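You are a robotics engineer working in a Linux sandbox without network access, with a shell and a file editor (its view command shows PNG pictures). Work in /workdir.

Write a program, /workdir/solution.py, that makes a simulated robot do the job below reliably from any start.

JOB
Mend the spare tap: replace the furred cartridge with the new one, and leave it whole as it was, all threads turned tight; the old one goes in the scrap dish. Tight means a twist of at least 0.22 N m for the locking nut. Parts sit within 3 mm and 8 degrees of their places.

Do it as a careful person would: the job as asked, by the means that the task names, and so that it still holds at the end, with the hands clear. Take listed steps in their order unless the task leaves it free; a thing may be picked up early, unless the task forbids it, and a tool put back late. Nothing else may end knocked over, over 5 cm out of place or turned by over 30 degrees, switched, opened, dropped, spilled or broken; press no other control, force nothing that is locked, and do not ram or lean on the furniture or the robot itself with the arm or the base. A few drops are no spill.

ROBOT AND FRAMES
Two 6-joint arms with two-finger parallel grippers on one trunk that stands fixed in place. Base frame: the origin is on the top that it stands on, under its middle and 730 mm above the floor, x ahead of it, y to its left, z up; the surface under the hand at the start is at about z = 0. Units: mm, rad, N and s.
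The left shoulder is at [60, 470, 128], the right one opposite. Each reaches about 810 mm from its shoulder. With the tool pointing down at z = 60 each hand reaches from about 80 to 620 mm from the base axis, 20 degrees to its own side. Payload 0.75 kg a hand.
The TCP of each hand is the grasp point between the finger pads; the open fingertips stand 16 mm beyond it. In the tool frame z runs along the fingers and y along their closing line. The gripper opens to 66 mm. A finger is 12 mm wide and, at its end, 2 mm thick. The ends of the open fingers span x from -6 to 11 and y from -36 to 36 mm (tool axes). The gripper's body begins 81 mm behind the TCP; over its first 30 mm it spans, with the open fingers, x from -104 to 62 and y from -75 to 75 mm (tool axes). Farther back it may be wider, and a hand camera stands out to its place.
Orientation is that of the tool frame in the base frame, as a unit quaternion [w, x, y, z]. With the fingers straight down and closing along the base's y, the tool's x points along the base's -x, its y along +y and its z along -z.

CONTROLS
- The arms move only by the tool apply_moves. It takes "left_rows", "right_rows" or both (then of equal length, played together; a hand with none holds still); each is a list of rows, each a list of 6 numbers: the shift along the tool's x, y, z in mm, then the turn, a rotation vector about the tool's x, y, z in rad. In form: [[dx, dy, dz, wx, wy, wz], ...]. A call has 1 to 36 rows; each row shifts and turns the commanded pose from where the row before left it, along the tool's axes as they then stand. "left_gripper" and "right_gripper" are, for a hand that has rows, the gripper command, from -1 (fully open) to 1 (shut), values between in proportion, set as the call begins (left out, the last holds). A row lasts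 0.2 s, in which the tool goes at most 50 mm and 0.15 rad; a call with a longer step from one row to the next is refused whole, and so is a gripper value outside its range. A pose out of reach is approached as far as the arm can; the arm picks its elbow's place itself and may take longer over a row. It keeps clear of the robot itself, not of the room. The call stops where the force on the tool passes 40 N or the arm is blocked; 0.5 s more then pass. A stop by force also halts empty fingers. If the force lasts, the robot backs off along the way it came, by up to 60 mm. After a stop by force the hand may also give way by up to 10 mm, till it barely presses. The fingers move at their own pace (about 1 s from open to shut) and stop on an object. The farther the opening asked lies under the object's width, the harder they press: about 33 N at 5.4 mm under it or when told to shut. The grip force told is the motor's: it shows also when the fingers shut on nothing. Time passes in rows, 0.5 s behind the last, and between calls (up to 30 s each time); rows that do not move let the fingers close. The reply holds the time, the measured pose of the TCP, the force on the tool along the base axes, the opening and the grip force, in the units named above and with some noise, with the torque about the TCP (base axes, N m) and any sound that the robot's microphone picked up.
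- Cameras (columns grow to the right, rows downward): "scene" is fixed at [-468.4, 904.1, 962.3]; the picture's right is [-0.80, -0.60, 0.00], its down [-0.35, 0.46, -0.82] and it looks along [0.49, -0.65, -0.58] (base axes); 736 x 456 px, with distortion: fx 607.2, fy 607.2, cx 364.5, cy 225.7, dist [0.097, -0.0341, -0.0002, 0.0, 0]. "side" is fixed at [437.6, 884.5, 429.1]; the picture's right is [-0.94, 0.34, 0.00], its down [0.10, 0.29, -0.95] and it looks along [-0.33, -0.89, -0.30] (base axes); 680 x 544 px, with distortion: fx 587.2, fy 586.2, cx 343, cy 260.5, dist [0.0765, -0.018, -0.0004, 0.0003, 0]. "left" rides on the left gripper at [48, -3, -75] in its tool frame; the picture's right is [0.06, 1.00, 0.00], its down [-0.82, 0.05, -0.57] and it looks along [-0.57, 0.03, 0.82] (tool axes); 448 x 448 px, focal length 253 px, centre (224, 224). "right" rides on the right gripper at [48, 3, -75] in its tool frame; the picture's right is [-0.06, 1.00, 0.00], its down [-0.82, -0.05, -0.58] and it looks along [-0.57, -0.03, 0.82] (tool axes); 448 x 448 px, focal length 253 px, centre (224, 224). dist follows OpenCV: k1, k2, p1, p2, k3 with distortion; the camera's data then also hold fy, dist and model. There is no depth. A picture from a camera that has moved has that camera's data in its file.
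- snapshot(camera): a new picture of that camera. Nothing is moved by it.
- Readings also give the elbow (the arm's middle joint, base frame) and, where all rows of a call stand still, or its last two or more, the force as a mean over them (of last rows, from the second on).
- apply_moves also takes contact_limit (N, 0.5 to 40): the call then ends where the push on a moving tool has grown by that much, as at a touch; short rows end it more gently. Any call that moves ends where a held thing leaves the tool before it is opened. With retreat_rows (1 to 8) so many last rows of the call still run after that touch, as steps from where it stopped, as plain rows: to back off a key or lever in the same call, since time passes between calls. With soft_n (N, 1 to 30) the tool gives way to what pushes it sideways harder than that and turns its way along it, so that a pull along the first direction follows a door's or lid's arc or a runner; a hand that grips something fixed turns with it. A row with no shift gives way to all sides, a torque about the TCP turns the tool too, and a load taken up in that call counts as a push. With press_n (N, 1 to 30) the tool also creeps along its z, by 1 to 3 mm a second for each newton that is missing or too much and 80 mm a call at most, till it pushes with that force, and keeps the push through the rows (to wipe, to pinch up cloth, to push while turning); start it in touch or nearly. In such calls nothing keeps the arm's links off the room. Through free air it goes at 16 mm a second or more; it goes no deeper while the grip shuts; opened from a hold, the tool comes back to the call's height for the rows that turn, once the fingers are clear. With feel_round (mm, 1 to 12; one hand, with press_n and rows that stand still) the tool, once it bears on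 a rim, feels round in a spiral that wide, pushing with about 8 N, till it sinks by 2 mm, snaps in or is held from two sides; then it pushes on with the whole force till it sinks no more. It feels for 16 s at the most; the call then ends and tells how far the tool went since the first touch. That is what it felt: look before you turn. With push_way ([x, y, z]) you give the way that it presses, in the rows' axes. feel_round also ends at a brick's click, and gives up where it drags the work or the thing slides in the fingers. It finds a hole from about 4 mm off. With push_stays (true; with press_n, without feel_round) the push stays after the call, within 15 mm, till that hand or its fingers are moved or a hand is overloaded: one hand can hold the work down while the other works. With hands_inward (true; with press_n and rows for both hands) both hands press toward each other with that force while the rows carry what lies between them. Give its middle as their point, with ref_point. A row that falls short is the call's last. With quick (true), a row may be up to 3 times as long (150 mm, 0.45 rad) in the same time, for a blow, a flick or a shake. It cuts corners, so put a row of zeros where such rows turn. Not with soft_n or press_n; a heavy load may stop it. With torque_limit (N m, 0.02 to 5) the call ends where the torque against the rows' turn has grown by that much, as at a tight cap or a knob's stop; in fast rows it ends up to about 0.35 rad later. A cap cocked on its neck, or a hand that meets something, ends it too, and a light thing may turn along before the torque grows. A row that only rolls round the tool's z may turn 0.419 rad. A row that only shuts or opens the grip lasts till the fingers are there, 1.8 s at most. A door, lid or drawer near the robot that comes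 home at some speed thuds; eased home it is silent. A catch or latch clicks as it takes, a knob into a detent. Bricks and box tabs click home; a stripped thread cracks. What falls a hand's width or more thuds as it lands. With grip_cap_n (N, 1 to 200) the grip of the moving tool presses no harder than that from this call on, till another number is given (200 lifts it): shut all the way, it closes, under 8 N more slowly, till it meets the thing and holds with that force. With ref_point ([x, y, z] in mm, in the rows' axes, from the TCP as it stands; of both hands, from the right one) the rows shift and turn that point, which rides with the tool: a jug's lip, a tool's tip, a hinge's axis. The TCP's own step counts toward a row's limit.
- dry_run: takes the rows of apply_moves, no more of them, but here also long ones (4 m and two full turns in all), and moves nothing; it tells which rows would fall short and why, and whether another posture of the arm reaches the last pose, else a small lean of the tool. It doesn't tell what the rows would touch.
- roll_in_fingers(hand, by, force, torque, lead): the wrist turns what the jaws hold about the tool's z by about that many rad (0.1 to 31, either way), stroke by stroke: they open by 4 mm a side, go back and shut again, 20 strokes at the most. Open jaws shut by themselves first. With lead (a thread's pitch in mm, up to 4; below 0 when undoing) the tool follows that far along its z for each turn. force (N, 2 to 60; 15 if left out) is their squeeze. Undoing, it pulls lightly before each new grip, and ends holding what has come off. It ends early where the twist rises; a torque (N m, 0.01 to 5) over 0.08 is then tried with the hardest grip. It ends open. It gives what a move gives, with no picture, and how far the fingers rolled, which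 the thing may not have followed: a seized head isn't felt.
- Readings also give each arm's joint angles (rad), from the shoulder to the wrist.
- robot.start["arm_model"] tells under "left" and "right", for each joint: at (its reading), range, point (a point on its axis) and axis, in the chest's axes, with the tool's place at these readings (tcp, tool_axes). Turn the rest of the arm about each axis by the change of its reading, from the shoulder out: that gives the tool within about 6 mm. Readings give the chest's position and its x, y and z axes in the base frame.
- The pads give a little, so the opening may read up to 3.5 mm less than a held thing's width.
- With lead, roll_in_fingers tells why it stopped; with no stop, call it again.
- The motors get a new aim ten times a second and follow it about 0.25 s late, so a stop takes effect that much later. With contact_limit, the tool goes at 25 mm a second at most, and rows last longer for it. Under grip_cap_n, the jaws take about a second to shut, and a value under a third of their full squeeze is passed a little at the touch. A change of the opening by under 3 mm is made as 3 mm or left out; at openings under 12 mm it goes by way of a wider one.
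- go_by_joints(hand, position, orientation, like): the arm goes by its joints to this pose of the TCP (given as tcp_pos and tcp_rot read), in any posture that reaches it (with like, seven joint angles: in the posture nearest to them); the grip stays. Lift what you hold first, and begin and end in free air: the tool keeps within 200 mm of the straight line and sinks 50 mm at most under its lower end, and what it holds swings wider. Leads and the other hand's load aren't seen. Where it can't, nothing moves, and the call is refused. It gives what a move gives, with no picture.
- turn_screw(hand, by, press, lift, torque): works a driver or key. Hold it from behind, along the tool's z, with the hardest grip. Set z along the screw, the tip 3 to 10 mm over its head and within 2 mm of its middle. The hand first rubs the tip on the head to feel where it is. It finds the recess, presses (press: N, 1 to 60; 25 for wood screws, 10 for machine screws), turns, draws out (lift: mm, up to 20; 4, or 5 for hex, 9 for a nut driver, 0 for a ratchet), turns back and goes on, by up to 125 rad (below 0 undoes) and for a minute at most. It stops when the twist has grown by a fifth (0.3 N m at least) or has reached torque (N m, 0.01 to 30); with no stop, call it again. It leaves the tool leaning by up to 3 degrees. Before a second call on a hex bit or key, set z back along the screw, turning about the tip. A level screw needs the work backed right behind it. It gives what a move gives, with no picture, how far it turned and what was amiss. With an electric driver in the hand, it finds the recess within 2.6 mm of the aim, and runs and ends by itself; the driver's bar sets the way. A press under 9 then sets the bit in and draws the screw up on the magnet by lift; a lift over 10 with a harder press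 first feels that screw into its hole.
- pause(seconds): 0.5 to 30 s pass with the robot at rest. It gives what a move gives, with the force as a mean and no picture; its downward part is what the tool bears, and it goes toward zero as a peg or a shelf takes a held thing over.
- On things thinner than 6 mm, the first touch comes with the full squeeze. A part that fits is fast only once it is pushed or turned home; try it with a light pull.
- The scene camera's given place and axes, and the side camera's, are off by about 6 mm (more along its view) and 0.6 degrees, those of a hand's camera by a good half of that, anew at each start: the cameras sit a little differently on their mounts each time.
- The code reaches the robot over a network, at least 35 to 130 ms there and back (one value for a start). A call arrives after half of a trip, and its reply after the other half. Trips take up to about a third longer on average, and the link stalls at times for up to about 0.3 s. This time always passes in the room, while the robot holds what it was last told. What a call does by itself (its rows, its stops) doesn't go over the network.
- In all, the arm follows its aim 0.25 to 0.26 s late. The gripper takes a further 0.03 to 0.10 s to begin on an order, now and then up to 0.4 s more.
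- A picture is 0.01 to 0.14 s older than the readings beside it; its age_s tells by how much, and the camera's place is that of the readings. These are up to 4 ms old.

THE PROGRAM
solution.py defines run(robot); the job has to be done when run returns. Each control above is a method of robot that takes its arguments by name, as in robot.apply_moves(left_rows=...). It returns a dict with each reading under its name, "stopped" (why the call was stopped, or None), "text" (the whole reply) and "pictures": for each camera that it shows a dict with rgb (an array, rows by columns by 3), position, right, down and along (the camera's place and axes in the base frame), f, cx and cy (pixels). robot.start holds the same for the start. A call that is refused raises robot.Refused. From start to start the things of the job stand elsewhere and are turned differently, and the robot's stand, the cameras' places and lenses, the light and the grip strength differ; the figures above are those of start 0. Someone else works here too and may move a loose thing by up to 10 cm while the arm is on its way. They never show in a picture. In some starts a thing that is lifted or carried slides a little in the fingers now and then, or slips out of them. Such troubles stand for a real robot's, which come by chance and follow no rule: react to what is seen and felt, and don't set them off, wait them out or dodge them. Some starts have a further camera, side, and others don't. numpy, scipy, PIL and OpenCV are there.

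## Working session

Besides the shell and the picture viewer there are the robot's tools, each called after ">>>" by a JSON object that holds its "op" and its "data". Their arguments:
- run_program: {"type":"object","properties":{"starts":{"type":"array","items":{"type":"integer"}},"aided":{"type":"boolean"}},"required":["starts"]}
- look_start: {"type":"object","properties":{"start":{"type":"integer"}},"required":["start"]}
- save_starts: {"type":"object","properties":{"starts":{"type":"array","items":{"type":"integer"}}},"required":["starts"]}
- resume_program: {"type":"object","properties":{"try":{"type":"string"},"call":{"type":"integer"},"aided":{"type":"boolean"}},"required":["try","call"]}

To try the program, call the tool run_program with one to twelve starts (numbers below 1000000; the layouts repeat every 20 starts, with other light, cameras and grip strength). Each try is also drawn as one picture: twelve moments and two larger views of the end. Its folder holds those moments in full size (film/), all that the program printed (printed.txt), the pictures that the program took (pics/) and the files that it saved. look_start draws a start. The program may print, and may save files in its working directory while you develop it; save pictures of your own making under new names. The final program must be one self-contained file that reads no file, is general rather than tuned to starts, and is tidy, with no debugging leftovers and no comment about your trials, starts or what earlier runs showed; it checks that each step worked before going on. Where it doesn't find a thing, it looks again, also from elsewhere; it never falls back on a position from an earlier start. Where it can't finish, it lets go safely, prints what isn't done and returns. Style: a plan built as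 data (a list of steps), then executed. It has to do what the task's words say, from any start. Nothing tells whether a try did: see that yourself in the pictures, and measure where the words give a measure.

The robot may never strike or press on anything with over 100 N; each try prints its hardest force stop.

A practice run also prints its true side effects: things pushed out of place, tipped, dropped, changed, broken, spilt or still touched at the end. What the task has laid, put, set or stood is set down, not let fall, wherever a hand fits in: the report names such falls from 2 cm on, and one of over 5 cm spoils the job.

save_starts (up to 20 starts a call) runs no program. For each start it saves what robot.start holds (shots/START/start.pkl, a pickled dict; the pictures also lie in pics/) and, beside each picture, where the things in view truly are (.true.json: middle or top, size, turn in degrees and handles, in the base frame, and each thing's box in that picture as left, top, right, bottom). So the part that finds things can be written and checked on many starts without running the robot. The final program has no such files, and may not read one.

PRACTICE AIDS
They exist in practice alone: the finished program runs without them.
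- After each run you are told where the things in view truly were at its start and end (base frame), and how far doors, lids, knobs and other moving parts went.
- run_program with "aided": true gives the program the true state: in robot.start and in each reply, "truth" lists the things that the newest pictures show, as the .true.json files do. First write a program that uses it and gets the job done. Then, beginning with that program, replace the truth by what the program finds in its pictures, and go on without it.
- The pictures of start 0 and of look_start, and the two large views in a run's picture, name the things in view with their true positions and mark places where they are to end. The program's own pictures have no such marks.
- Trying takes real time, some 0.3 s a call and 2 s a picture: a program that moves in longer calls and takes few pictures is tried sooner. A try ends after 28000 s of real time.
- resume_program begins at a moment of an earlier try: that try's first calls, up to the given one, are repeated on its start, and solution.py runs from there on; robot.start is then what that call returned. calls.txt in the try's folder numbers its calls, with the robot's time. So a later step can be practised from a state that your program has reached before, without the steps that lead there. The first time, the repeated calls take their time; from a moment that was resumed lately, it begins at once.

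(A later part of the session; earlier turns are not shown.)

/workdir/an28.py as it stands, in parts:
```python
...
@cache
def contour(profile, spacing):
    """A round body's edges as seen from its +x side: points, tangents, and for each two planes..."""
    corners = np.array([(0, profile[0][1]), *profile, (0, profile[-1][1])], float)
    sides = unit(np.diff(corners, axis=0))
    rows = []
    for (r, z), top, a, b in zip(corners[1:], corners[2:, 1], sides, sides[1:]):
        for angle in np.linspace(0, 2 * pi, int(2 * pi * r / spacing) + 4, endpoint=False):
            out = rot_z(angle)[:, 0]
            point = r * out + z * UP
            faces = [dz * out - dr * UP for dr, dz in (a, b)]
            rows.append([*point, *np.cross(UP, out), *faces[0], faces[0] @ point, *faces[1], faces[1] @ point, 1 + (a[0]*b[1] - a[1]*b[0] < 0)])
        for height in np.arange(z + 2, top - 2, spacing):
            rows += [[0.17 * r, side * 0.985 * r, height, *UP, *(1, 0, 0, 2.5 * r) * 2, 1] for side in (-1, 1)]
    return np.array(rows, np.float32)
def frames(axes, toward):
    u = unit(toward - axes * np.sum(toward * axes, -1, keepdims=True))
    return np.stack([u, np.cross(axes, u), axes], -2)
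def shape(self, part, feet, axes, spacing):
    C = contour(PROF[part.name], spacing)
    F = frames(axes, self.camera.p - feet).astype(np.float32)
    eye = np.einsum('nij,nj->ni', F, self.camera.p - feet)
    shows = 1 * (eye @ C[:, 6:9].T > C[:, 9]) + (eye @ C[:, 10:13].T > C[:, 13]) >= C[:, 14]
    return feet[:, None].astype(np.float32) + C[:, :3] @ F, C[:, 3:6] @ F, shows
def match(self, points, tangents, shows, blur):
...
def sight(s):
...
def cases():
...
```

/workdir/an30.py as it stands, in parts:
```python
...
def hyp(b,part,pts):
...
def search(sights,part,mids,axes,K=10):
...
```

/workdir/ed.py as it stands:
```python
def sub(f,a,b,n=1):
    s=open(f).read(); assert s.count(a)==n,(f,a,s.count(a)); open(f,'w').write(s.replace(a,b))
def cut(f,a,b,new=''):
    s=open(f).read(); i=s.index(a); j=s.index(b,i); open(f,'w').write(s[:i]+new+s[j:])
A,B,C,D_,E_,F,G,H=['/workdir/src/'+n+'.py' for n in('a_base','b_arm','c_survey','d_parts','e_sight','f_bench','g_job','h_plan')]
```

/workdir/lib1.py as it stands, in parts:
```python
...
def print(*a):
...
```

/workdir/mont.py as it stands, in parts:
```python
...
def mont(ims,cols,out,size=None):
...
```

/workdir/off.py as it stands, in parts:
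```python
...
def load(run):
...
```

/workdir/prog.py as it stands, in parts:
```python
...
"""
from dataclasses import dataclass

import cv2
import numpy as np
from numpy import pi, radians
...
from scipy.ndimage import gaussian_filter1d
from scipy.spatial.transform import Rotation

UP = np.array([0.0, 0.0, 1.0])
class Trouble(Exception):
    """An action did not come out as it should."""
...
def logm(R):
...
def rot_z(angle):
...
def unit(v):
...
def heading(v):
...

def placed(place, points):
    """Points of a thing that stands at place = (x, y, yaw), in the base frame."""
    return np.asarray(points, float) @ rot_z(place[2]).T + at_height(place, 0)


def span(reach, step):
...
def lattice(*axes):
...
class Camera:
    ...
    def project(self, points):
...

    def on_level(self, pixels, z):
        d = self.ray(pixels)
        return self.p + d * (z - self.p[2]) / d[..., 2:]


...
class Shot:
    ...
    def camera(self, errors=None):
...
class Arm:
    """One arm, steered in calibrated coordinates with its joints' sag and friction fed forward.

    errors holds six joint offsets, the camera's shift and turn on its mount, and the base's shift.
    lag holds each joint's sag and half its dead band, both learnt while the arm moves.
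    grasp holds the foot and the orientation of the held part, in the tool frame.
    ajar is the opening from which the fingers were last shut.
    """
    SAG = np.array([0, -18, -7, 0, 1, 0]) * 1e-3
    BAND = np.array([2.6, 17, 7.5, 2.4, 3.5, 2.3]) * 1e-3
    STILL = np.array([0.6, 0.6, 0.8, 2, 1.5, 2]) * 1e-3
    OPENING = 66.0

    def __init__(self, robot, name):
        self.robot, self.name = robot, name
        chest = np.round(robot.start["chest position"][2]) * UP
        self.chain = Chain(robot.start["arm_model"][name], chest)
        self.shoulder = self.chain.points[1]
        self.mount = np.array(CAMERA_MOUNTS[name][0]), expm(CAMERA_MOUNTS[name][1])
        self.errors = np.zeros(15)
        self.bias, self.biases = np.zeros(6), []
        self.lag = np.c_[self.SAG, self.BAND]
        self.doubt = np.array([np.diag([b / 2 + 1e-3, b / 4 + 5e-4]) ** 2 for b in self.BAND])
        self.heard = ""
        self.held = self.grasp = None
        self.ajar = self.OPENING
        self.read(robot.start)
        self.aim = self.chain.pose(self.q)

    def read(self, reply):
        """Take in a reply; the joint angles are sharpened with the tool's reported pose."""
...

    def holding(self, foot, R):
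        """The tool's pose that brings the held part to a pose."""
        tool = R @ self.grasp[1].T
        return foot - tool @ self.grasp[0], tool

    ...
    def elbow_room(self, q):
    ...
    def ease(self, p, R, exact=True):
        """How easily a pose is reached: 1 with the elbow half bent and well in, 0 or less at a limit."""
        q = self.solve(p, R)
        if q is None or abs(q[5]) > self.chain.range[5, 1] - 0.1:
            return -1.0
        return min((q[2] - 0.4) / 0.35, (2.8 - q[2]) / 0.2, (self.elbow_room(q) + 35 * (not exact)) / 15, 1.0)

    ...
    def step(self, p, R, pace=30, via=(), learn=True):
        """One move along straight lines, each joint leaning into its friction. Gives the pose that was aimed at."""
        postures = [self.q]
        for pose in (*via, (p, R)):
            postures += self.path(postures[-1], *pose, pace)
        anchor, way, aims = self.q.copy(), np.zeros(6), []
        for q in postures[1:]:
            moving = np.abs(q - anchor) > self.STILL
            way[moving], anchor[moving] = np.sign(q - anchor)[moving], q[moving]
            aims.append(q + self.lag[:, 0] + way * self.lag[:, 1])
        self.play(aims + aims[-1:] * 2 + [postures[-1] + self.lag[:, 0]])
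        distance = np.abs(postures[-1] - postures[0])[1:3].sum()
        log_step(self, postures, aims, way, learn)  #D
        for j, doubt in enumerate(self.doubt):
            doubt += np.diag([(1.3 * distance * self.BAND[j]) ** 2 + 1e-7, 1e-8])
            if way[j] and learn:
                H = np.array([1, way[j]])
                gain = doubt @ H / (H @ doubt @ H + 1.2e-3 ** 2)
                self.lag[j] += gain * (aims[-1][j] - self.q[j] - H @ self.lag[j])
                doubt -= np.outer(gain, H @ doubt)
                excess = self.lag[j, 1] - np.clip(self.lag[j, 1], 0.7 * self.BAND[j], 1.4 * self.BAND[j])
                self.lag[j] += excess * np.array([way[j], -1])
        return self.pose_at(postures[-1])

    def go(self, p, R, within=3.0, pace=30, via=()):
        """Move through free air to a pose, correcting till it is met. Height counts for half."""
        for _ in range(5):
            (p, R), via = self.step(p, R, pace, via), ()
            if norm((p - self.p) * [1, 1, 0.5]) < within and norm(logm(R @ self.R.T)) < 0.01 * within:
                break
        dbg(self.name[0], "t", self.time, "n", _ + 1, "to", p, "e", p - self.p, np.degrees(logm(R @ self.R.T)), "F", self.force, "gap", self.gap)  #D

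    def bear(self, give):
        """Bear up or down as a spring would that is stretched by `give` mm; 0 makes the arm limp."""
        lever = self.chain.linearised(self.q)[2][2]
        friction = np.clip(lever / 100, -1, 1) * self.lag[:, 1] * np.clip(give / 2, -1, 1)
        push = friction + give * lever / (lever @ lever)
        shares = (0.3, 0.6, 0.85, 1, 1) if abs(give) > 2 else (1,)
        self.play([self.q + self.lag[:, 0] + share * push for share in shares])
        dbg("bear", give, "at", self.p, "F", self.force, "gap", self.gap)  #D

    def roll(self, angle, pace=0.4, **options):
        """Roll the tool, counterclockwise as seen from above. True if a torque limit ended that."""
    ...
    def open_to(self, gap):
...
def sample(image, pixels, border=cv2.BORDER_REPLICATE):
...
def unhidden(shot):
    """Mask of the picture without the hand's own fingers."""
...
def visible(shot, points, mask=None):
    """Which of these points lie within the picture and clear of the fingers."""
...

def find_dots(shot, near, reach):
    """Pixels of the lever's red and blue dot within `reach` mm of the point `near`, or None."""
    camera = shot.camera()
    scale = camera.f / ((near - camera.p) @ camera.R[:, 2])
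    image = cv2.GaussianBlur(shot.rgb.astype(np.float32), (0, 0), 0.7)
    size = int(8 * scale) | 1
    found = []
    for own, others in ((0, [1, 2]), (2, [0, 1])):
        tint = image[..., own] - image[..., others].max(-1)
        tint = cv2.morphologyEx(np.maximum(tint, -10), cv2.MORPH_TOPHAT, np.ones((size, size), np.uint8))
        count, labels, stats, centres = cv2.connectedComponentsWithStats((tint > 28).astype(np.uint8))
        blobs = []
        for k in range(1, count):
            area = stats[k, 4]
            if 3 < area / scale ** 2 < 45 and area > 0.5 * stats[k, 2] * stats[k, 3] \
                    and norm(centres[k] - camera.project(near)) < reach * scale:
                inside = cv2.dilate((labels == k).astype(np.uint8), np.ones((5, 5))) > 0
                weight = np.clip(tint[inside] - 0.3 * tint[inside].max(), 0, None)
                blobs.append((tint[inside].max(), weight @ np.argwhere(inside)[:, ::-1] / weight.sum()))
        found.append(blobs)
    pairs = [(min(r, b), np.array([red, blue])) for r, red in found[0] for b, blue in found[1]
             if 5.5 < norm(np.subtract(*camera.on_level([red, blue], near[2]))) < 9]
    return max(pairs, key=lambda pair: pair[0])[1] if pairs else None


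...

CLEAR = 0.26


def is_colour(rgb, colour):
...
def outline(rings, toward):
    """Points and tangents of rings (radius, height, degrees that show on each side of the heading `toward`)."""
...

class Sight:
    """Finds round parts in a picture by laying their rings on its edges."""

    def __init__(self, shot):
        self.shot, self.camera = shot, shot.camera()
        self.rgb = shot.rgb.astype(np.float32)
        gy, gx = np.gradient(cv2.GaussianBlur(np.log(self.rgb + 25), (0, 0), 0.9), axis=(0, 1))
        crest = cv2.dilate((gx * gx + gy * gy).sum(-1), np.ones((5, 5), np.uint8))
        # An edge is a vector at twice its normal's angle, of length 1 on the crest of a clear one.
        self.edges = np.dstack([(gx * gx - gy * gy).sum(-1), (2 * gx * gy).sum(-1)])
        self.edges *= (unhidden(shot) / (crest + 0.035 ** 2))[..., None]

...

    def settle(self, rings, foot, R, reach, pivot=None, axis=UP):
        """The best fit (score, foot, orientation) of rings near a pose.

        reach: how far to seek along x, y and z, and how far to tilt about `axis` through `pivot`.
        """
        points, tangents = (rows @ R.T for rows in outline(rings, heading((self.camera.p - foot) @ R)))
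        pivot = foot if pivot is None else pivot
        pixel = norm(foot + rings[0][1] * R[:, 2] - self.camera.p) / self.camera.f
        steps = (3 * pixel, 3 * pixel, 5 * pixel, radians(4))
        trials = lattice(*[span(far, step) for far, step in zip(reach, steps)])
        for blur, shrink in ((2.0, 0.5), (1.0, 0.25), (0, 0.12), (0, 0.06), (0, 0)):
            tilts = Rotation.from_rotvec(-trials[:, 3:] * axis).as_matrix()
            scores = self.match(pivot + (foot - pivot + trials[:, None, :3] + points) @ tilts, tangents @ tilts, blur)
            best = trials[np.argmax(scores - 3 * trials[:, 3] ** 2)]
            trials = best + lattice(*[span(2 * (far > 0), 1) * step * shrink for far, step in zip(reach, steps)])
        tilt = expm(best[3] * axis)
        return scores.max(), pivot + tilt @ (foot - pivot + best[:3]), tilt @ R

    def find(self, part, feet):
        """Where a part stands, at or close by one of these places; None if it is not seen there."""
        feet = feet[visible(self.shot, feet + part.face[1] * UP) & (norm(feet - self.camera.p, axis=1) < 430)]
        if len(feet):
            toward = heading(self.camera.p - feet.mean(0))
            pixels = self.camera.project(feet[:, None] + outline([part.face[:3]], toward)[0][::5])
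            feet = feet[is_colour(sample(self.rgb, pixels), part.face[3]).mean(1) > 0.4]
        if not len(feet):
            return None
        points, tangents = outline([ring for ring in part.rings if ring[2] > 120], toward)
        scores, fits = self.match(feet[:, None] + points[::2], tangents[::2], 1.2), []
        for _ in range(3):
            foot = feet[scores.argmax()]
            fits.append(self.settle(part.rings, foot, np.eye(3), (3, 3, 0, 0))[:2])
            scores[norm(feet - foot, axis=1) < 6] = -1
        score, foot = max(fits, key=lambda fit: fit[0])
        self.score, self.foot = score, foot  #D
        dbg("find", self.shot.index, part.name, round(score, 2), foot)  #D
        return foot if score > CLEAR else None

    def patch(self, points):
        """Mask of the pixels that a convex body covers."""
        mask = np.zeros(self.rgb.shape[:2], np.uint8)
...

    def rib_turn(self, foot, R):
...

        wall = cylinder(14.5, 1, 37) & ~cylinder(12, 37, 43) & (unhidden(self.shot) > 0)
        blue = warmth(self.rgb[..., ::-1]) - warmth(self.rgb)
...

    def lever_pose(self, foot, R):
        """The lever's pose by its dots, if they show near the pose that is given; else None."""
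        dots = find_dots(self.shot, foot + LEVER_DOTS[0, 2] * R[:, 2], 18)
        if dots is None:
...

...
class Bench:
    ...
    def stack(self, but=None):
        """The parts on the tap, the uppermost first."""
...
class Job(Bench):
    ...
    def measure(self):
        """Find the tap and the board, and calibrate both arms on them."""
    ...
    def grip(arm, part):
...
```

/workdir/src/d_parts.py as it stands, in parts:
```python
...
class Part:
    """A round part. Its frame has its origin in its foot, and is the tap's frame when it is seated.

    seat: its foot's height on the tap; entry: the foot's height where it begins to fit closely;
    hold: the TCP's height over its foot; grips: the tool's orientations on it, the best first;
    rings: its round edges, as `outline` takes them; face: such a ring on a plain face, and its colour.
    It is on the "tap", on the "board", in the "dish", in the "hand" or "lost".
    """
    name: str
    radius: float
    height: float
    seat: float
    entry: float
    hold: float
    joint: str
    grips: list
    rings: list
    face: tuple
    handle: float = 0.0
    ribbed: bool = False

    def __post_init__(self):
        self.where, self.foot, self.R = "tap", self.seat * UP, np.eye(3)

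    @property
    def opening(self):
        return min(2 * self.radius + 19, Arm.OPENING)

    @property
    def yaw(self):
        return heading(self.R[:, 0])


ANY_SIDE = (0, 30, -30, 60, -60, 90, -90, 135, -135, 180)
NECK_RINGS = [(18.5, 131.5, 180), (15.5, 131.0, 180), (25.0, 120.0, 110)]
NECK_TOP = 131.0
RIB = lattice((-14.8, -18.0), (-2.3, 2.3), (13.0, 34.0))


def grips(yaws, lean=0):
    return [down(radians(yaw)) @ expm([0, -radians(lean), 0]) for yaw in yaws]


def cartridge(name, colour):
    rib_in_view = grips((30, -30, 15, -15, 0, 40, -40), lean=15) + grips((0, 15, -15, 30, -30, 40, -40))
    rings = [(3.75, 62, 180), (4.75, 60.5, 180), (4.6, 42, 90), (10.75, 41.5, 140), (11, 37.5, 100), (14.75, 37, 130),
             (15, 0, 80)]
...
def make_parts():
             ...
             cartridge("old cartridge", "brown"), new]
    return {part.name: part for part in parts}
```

View /workdir/v/a.png

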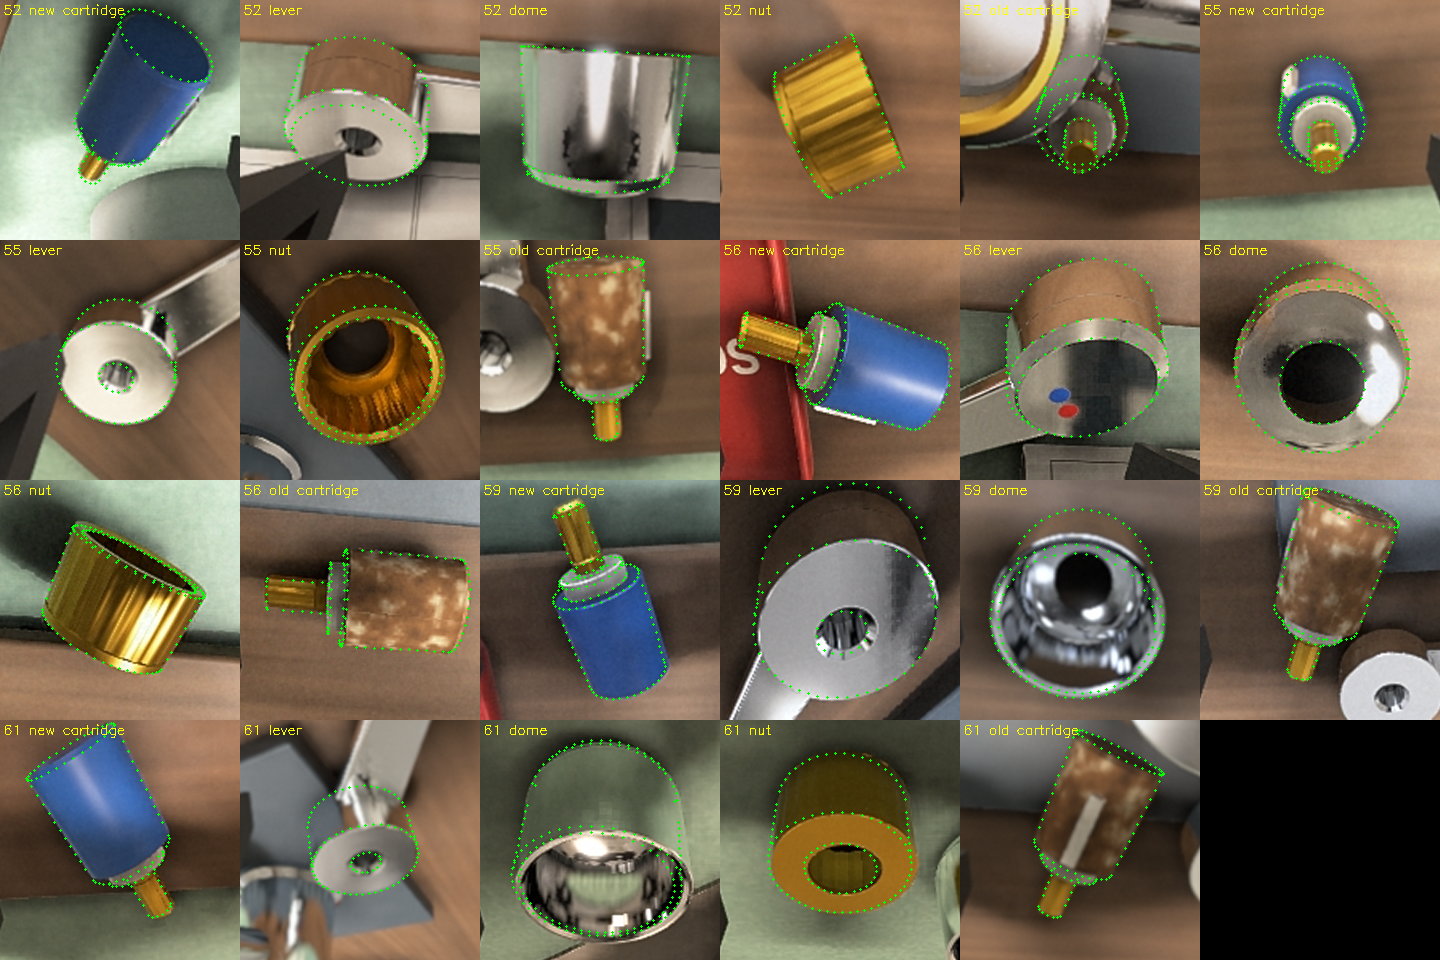

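```bash
cd /workdir && python3 - <<'E'
s=open('an28.py').read()
s=s.replace("int(2 * pi * r / spacing) + 4","int(2 * pi * (r if (r,z) not in (profile[0],profile[-1]) or r in (18.4,4.7,15) else HOLE) / spacing) + 4").replace("@cache","HOLE=40\n@cache")
open('an28.py','w').write(s)
E
python3 an30.py | grep -v " new c\| old c"
cat > an31.py <<'E'
from an30 import *
ims=[]
for run,name,b,ss,(tm,tilt),oth in cases():
    if name!='lever': continue
    part=b.parts[name]; sights=[sight(s) for s in ss['close']+ss['over']]
    o=search(sights,part,*hyp(b,part,tm+lattice(span(45,3),span(45,3),[0])))
    o=[x for x in o if abs(np.degrees(np.arccos(x[2][2]))-tilt)<20][0]
    F=frames(o[2],np.array([.3,.7,.1])).T; foot=o[1]-12*o[2]
    res=[]
    for hw in (9,10,11,12):
      for z0,z1 in ((15,15),(18,18),(21,21),(24,24),(15,21),(18,24),(12,18)):
        ys=np.arange(28,84,3.); P=np.array([(s*hw,y,z0+(z1-z0)*(y-28)/56) for s in(-1,1) for y in ys])
        Rs=np.array([F@rot_z(a) for a in radians(np.arange(0,360,1))])
        sc=np.mean([s.match(foot+P@Rs.transpose(0,2,1),Rs[:,None,:,1],1.0) for s in sights],0)
        k=sc.argmax(); res.append((round(float(sc[k]),2),hw,z0,z1,int(k),round(float(np.max(np.roll(sc,-k)[25:-25])),2)))
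    print(run,tilt,sorted(res)[::-1][:4])
E
python3 an31.py
```

```text
52 lever tilt 150 rank 0 0.23 0.26 (close 0.21) d34 t153 flipped 0.16 | dom 0.12
52 dome tilt 81 rank 0 0.16 0.18 (close 0.31) d3 t79 flipped 0.13 | lev 0.12
52 nut tilt 90 rank 0 0.27 0.24 (close 0.25) d1 t92 flipped 0.23 | old 0.10
55 lever tilt 180 rank 0 0.28 0.25 (close 0.26) d34 t174 flipped 0.23 | dom 0.14
55 nut tilt 161 rank 0 0.42 0.35 (close 0.33) d0 t161 flipped 0.23 | lev 0.06 dom 0.09 old 0.14
56 lever tilt 30 rank 0 0.22 0.24 (close 0.28) d35 t30 flipped 0.08 | dom 0.08
56 dome tilt 0 rank 0 0.33 0.34 (close 0.45) d2 t0 flipped 0.25 | lev 0.16
56 nut tilt 89 rank 0 0.24 0.20 (close 0.25) d3 t79 flipped 0.19 | lev 0.18 dom 0.13 old 0.10
59 lever tilt 180 rank 0 0.27 0.27 (close 0.18) d35 t173 flipped 0.23 | dom 0.09
59 dome tilt 180 rank 0 0.28 0.28 (close 0.33) d5 t177 flipped 0.20 | lev 0.19
61 lever tilt 167 rank 0 0.34 0.26 (close 0.21) d34 t12 flipped 0.17 | dom 0.11
61 dome tilt 180 rank 0 0.22 0.18 (close 0.23) d8 t177 flipped 0.13 | lev 0.15
61 nut tilt 0 rank 0 0.59 0.44 (close 0.21) d4 t2 flipped 0.24 | lev 0.20 dom 0.18 old 0.11
52 150 [(0.39, 11, 18, 18, 255, 0.16), (0.39, 10, 15, 15, 253, 0.16), (0.37, 11, 15, 15, 252, 0.18), (0.37, 10, 18, 18, 255, 0.14)]
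55 180 [(0.45, 11, 12, 18, 155, 0.09), (0.44, 11, 15, 15, 155, 0.08), (0.43, 10, 15, 15, 156, 0.08), (0.42, 10, 12, 18, 156, 0.09)]
56 30 [(0.36, 11, 24, 24, 138, 0.16), (0.35, 12, 24, 24, 137, 0.16), (0.33, 10, 24, 24, 139, 0.15), (0.32, 12, 21, 21, 140, 0.17)]
59 180 [(0.28, 11, 15, 15, 246, 0.08), (0.28, 11, 12, 18, 246, 0.08), (0.27, 12, 12, 18, 246, 0.09), (0.26, 12, 15, 15, 246, 0.08)]
61 167 [(0.51, 11, 15, 21, 291, 0.17), (0.5, 11, 18, 18, 291, 0.16), (0.48, 12, 18, 24, 291, 0.15), (0.48, 12, 15, 21, 290, 0.15)]
```

```bash
cd /workdir && python3 - <<'E'
import cv2,glob,pickle,numpy as np
from mont import mont
ims=[]
for s in (0,2):
    im=cv2.imread(f'shots/{s}/pics/000_side.png') if glob.glob(f'shots/{s}/pics/000_side.png') else None
    if im is not None: ims.append(cv2.resize(im[170:440,200:520],None,fx=2.2,fy=2.2,interpolation=cv2.INTER_CUBIC))
mont(ims,2,'v/a.png')
D=pickle.load(open('runs/026_start72/log.pkl','rb')); m=D['start']['arm_model']['left']
print(np.array(m['range']).round(2).tolist()); 
for e in D['log']:
    if 'tap body' in e['truth']: print(e['truth']['tap body']); break
E
```

```text
[[-3.05, 3.05], [-1.82, 1.22], [0.0, 0.0], [0.03, 3.11], [-3.05, 3.05], [-1.83, 2.2], [-3.05, 3.05]]
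{'name': 'tap body', 'centre': [195.0, 71.0, 73.0], 'size': [202.0, 120.0, 116.0], 'yaw': -90.0, 'tilt': 0, 'foot_top_z': [15.0, 131.0]}
```

View /workdir/v/a.png

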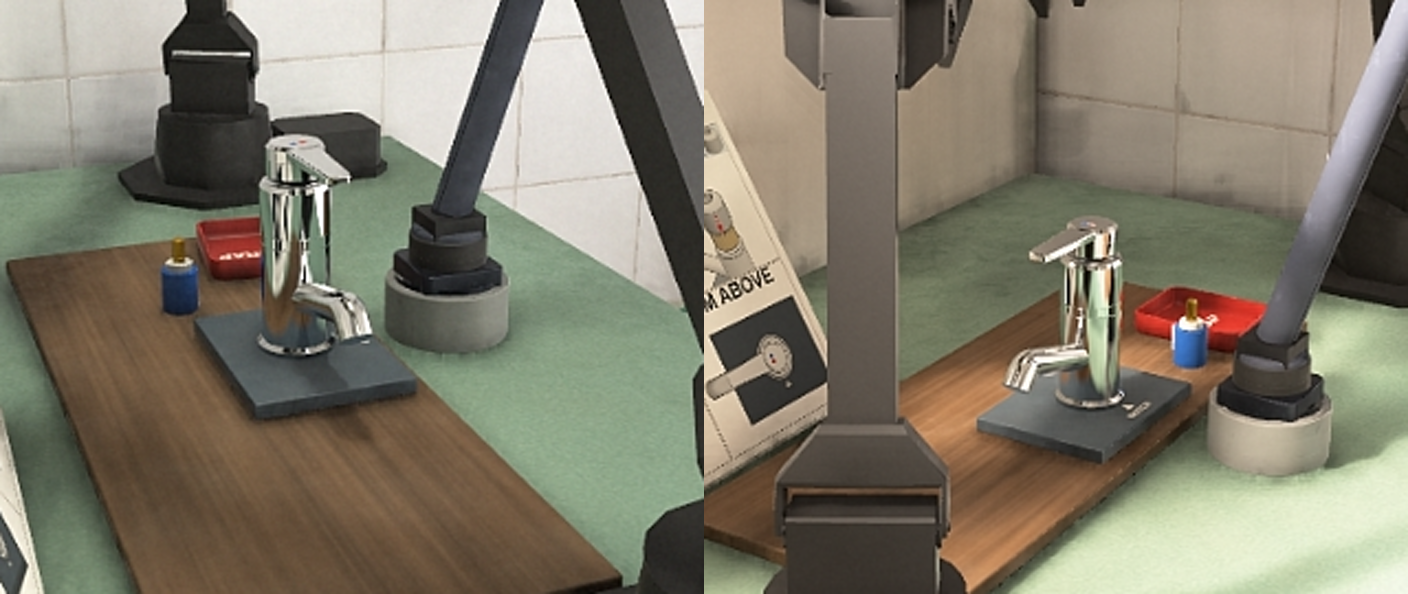

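```bash
cd /workdir && cp -r src old/src_026 && python3 - <<'E'
from ed import *
# ---- base
sub(A,"from dataclasses import dataclass\n","from dataclasses import dataclass\nfrom functools import cache\nfrom itertools import islice, product\n")
sub(A,"from scipy.spatial.transform import Rotation\n","from scipy.spatial.distance import cdist\nfrom scipy.spatial.transform import Rotation\n")
sub(A,'''def placed(place, points):''','''def frames(axes, toward):
    """Orientations whose z is `axes` and whose x points to the side of `toward`."""
    x = unit(toward - axes * np.sum(toward * axes, -1, keepdims=True))
    return np.stack([x, np.cross(axes, x), axes], -1)


def placed(place, points):''')
# ---- arm
sub(B,'''    def on_level(self, pixels, z):
        d = self.ray(pixels)
        return self.p + d * (z - self.p[2]) / d[..., 2:]
''','''    def on_plane(self, pixels, point, normal=UP):
        d = self.ray(pixels)
        return self.p + d * ((point - self.p) @ normal / (d @ normal))[..., None]
''')
sub(B,'''    grasp holds the foot and the orientation of the held part, in the tool frame.
''','''    grasp holds the foot and the orientation of the held part, in the tool frame.
    hang is how far the fingers, or the part that they hold, may reach under the TCP.
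''')
sub(B,"        self.held = self.grasp = None\n","        self.held, self.grasp, self.hang = None, None, FINGERTIPS\n")
cut(B,'''    @property
    def hang(self):''','''    def holding(self''','''    def hold(self, part, tcp, grip, hang):
        """Note that a part is held, with the tool's pose given in that part's frame."""
        self.held, self.grasp, self.hang = part, (-tcp @ grip, grip.T), hang
        part.where = "hand"

    def release(self, gap):
        self.held, self.hang = None, FINGERTIPS
        self.open_to(gap)

''')
sub(B,'''        return min((q[2] - 0.4) / 0.35, (2.8 - q[2]) / 0.2, (self.elbow_room(q) + 35 * (not exact)) / 15, 1.0)''',
'''        wall = self.elbow_room(q) + 35 * (not exact)
        return min((q[2] - 0.4) / 0.35, (2.8 - q[2]) / 0.2, (q[4] - 0.3) / 0.4, wall / 15, 1.0)''')
sub(B,'with the elbow half bent and well in, 0','with elbow and wrist well bent, 0')
sub(B,"        distance = np.abs(postures[-1] - postures[0])[1:3].sum()\n","        distance = np.abs(postures[-1] - postures[0])[1:5].sum()\n")
cut(B,"        for _ in range(5):\n            (p, R), via","    def bear",'''        for leeway in (25, 20, 15, 12, 10):
            (p, R), via = self.step(p, R, pace, via), ()
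            miss = norm((p - self.p) * [1, 1, 0.5])
            dbg(self.name[0], "t", self.time, "lee", leeway, "to", p, "e", p - self.p, np.degrees(logm(R @ self.R.T)), "F", self.force, "gap", self.gap)  #D
            if miss > within + leeway:
                raise Trouble(f"the {self.name} hand is held up")
            if miss < within and norm(logm(R @ self.R.T)) < 0.01 * within:
                return

''')
# ---- survey
sub(C,'def find_dots(shot, near, reach):','def find_dots(shot, near, reach, axis=UP):')
sub(C,'camera.on_level([red, blue], near[2])','camera.on_plane([red, blue], near, axis)')
# ---- parts
cut(D_,'    seat: its foot','ANY_SIDE =','''    seat: its foot's height on the tap; entry: the foot's height where it begins to fit closely;
    hold: the TCP's height over its foot; grips: the tool's orientations on it, the best first;
    profile: the corners (radius, height) of its section; rings: its edges from above, as `outline` takes them;
    marks: such rings on its surface, each with its colour; pad: the radius and height at which it is pressed.
    It is on the "tap", on the "board", in the "dish", in the "hand", "askew" or "lost".
    """
    name: str
    radius: float
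    height: float
    seat: float
    entry: float
    hold: float
    joint: str
    grips: list
    profile: tuple
    rings: list
    marks: list
    pad: tuple = None
    handle: float = 0.0
    ribbed: bool = False

    def __post_init__(self):
        self.where, self.foot, self.R = "tap", self.seat * UP, np.eye(3)

    @property
    def opening(self):
        return min(2 * self.radius + 19, Arm.OPENING)

    @property
    def narrow_opening(self):
        return 2 * self.radius + 12

    @property
    def yaw(self):
        return heading(self.R[:, 0])

    @property
    def middle(self):
        return self.foot + self.R[:, 2] * self.height / 2

    @property
    def wall(self):
        """The height of the middle of its widest stretch."""
        return np.mean([z for radius, z in self.profile if radius > self.radius - 0.5])

    @property
    def sides(self):
        """All yaws (degrees) at which the fingers can close on it."""
        return [side + off for side in (-90, 90) for off in (0, 30, -30)] if self.handle else range(0, 360, 15)


''')
sub(D_,"RIB = lattice","HANDLE_EDGES = lattice((-11.0, 11.0), np.arange(28, 84, 3), (19.0,))\nRIB = lattice")
cut(D_,'    rings = [(3.75','    return {part.name','''    profile = ((15, 0), (15, 37), (11, 37.5), (11, 41.5), (4.7, 42), (4.7, 61))
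    rings = [(3.75, 62, 180), (4.75, 60.5, 180), (4.6, 42, 90), (10.75, 41.5, 140), (11, 37.5, 100), (14.75, 37, 130),
             (15, 0, 80)]
    marks = [(4.5, 53, 180, "brass"), (12, 20, 70, colour)]
    return Part(name, 15.0, 62.0, 111.0, 131.0, 41.0, "key", rib_in_view, profile, rings, marks)


def make_parts():
    """The parts, in the order in which they come off, and the new cartridge, which has yet to be found."""
    new = cartridge("new cartridge", "blue")
    new.ribbed, new.where, new.foot = True, "lost", None
    parts = [Part("lever", 21.0, 24.0, LEVER_SEAT, 173.0, 19.5, "push", grips((-90, 90)),
                  profile=((6.5, 0), (21, 0), (21, 21), (18.4, 24)), rings=[],
                  marks=[(12, 12, 180, "grey")], pad=(13, 24.5), handle=88.0),
             Part("dome", 25.5, 42.0, 119.0, 151.0, 33.0, "push", grips((0, 90, -90, 180, 45, -45, 135, -135)),
                  profile=((23.5, 0), (25.7, 0), (25.7, 34), (24.5, 37.5), (12, 41.7)),
                  rings=[(24.5, 37.5, 180), (12, 41.7, 180), (26.2, 33, 90), (26, 0, 70)],
                  marks=[(15, 21, 180, "grey")], pad=(18, 40)),
             Part("nut", 22.5, 27.0, 123.0, 149.0, 23.5, "thread", grips(ANY_SIDE),
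                  profile=((19.5, 0), (22.6, 0), (22.6, 26.5), (11.5, 26.5)),
                  rings=[(22.75, 26.5, 180), (11.5, 26.2, 180), (22.7, 0, 70)], marks=[(19, 13, 180, "brass")]),
             cartridge("old cartridge", "brown"), new]
''')
# ---- sight
sub(E_,"CLEAR = 0.26\n","CLEAR, FAINT = 0.26, 0.12  # least scores of a part's rings, and of its whole contour\n")
sub(E_,'''class Sight:
    """Finds round parts in a picture by laying their rings on its edges."""
''','''@cache
def contour(profile, spacing):
    """A round body's edges for an eye on its +x side. End holes count double.

    Gives points, tangents, two planes for each point, and before how many of them the eye has to be.
    """
    corners = np.array([(0, profile[0][1]), *profile, (0, profile[-1][1])], float)
    sides, rows = unit(np.diff(corners, axis=0)), []
    for (radius, z), top, below, above in zip(corners[1:], corners[2:, 1], sides, sides[1:]):
        hole = below[1] == 0 and above[1] == 0 or 10 < radius < 13 and z == corners[-1, 1]
        for angle in np.linspace(0, 2 * pi, int(2 * pi * radius * (1 + hole) / spacing) + 4, endpoint=False):
            out = rot_z(angle)[:, 0]
            point = radius * out + z * UP
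            planes = [(*normal, -normal @ point) for normal in (dz * out - dr * UP for dr, dz in (below, above))]
            rows.append((point, np.cross(UP, out), planes, 1 + (below[0] * above[1] < below[1] * above[0])))
        for height, side in product(np.arange(z + 2, top - 2, spacing), (-1, 1)):
            rows.append(((0.17 * radius, 0.985 * side * radius, height), UP, [(1, 0, 0, -2.5 * radius)] * 2, 1))
    return [np.array(column) for column in zip(*rows)]


class Sight:
    """Measures parts in a picture by laying their outlines on its edges."""
''')
cut(E_,"        self.rgb = shot.rgb.astype","    def settle(",'''        self.rgb, self.mask = shot.rgb.astype(np.float32), unhidden(shot)
        gy, gx = np.gradient(cv2.GaussianBlur(np.log(self.rgb + 25), (0, 0), 0.9), axis=(0, 1))
        crest = cv2.dilate((gx * gx + gy * gy).sum(-1), np.ones((5, 5), np.uint8))
        # An edge is a vector at twice its normal's angle, of length 1 on the crest of a clear one.
        edges = np.dstack([(gx * gx - gy * gy).sum(-1), (2 * gx * gy).sum(-1)])
        edges *= (self.mask / (crest + 0.035 ** 2))[..., None]
        self.edges = cache(lambda blur: cv2.GaussianBlur(edges, (0, 0), blur) if blur else edges)

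    def covers(self, points):
        return visible(self.shot, points, self.mask) & (norm(points - self.camera.p, axis=-1) < 430)

    def on_edges(self, points, tangents, blur):
        """How well each point lies on an edge; as complex numbers, its pixel and its direction squared."""
        pixels = self.camera.project(points)
        along = ((self.camera.project(points + tangents) - pixels) @ [1, 1j]) ** 2
        along /= np.abs(along) + 1e-3
        edges = sample(self.edges(blur), pixels, cv2.BORDER_CONSTANT)
        return -edges[..., 0] * along.real - edges[..., 1] * along.imag, pixels @ [1, 1j], along

    def match(self, points, tangents, blur=0.0):
        """How well each row of points lies on edges: about 0.1 by chance, over 0.3 on a part."""
        return self.on_edges(points, tangents, blur)[0].mean(-1)

    def match_contour(self, part, feet, axes, blur, spacing):
        """As `match`, for a part in each of these poses. Edges on one side or of one direction count less."""
        points, tangents, planes, needed = contour(part.profile, spacing)
        R = frames(axes, self.camera.p - feet).swapaxes(1, 2)
        eye = np.c_[np.einsum("nij,nj->ni", R, self.camera.p - feet), np.ones(len(feet))]
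        shows = np.sum(eye @ planes.transpose(1, 2, 0) > 0, axis=0) >= needed
        weights = shows / shows.sum(1, keepdims=True)
        scores, pixels, along = self.on_edges(feet[:, None] + points @ R, tangents @ R, blur)
        scores, outward = scores * weights, pixels - np.sum(pixels * weights, 1, keepdims=True)
        lopsided = np.abs(np.sum(scores * along, 1)) + np.abs(np.sum(scores * outward / (np.abs(outward) + 1e-3), 1))
        return scores.sum(1) - lopsided / 2

    def shows_marks(self, part, feet, axes):
        """Whether the colours are right for a part in each of these poses."""
        R, right = frames(axes, self.camera.p - feet).swapaxes(1, 2), True
        for *ring, colour in part.marks:
            pixels = self.camera.project(feet[:, None] + outline([ring], 0)[0][::5] @ R)
            right &= is_colour(sample(self.rgb, pixels), colour).mean(1) > 0.25
        return right

''')
cut(E_,"    def find(self, part, feet):","    def patch(")
sub(E_,"(unhidden(self.shot) > 0)","(self.mask > 0)")
sub(E_,"R[:, 2], 18)","R[:, 2], 18, R[:, 2])")
s=open(E_).read().rstrip()+'''


class Search:
    """Finds a part, however it lies, in several pictures at once. A pose is its middle and its axis."""

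    def __init__(self, part, sights):
        self.part, self.sights = part, sights

    def vote(self, measure, middles, axes, *options):
        """The sum of a measure over the pictures that cover each pose, and the number of those."""
        total, count = np.zeros(len(middles)), np.zeros(len(middles))
        for sight in self.sights:
            seen = np.flatnonzero(sight.covers(middles))
            count[seen] += 1
            for rows in (seen[first:first + 2000] for first in range(0, len(seen), 2000)):
                feet = middles[rows] - axes[rows] * self.part.height / 2
                total[rows] += measure(sight, self.part, feet, axes[rows], *options)
        return total, count

    def plausible(self, middles, axes):
        right, count = self.vote(Sight.shows_marks, middles, axes)
        return right > count / 2

    def scores(self, middles, axes, blur, spacing):
        total, count = self.vote(Sight.match_contour, middles, axes, blur, spacing)
        return total / (count + 0.5)

    def refine(self, middle, axis):
        moves = lattice(*[(-1, 0, 1)] * 5)
        for blur, step in ((2, 4), (2, 3), (1.3, 2.5), (1.3, 2), (0.8, 1.3), (0.8, 1), (0, 0.6), (0, 0.4)):
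            tilts = moves[:, 3:] @ frames(axis, self.sights[0].camera.p - middle).T[:2]
            middles, axes = middle + step * moves[:, :3], unit(axis + step * tilts / 25)
            scores = self.scores(middles, axes, blur, 4)
            middle, axis = middles[scores.argmax()], axes[scores.argmax()]
        return scores.max(), middle, axis

    def best(self, middles, axes):
        """The pose that fits best, at or close by one of these; None if none is borne out."""
        keep = self.plausible(middles, axes)
        middles, axes = middles[keep], axes[keep]
        scores, fits = self.scores(middles, axes, 2, 7), []
        while len(fits) < 10 and scores.max(initial=0) > 0:
            middle, axis = middles[scores.argmax()], axes[scores.argmax()]
            fits.append(self.refine(middle, axis))
            scores[(norm(middles - middle, axis=1) < 15) & (axes @ axis > 0.6)] = 0
        fits.sort(key=lambda fit: -fit[0])
        dbg("search", self.part.name, [s.shot.index for s in self.sights], len(middles), " | ".join(f"{f[0]:.2f} {f[1]} t{np.degrees(np.arccos(f[2][2])):.0f}" for f in fits[:3]))  #D
        return next((fit[1:] for fit in fits if fit[0] > FAINT and self.plausible(fit[1][None], fit[2][None])), None)

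    def orientation(self, middle, axis):
        """The part's orientation about this axis, by its handle if it has one; None if that does not show."""
        turns = frames(axis, np.array([1, 0.1, 0.1])) @ np.array([rot_z(turn) for turn in radians(range(360))])
        if not self.part.handle:
            return turns[0]
        points = middle + (HANDLE_EDGES - self.part.height / 2 * UP) @ turns.swapaxes(1, 2)
        scores = np.mean([sight.match(points, turns[:, None, :, 1], 1.0) for sight in self.sights], 0)
        dbg("handle", scores.max().round(2))  #D
        return turns[scores.argmax()] if scores.max() > FAINT else None
'''
open(E_,'w').write(s+'\n\n')
E
tail -c 200 src/d_parts.py; grep -n "on_level\|\.face\|\.held\b" src/*.py | cut -c1-150
```

```text
 rings=[(22.75, 26.5, 180), (11.5, 26.2, 180), (22.7, 0, 70)], marks=[(19, 13, 180, "brass")]),
             cartridge("old cartridge", "brown"), new]
    return {part.name: part for part in parts}


src/b_arm.py:118:        self.held, self.grasp, self.hang = None, None, FINGERTIPS
src/b_arm.py:154:        self.held, self.grasp, self.hang = part, (-tcp @ grip, grip.T), hang
src/b_arm.py:158:        self.held, self.hang = None, FINGERTIPS
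src/g_job.py:92:        part = arm.held
src/g_job.py:98:            arm.held = None
src/g_job.py:102:            if arm.held is None:
src/g_job.py:118:        return min(self.arms, key=lambda arm: (arm.held is None, norm(arm.shoulder - point)))
src/g_job.py:165:        rays = [R @ turn @ [aside, -0.4, 1] for aside in ((0,) if arm.held is None else (-0.5, 0.5))]
src/g_job.py:184:            red, blue = shot.camera().on_level(dots, LEVER_TOP)
src/g_job.py:306:        arm.held, part.where = part, "hand"
src/g_job.py:331:        arm.held = None
src/g_job.py:367:        arm.held, part.where, part.foot = None, "tap", self.on_axis(part.seat)
src/g_job.py:400:        R, top = down(heading(-arm.R[:, 0])), part.seat + part.face[1] + FINGERTIPS
src/g_job.py:401:        arm.open_to(2 * part.face[0] - 4)
```

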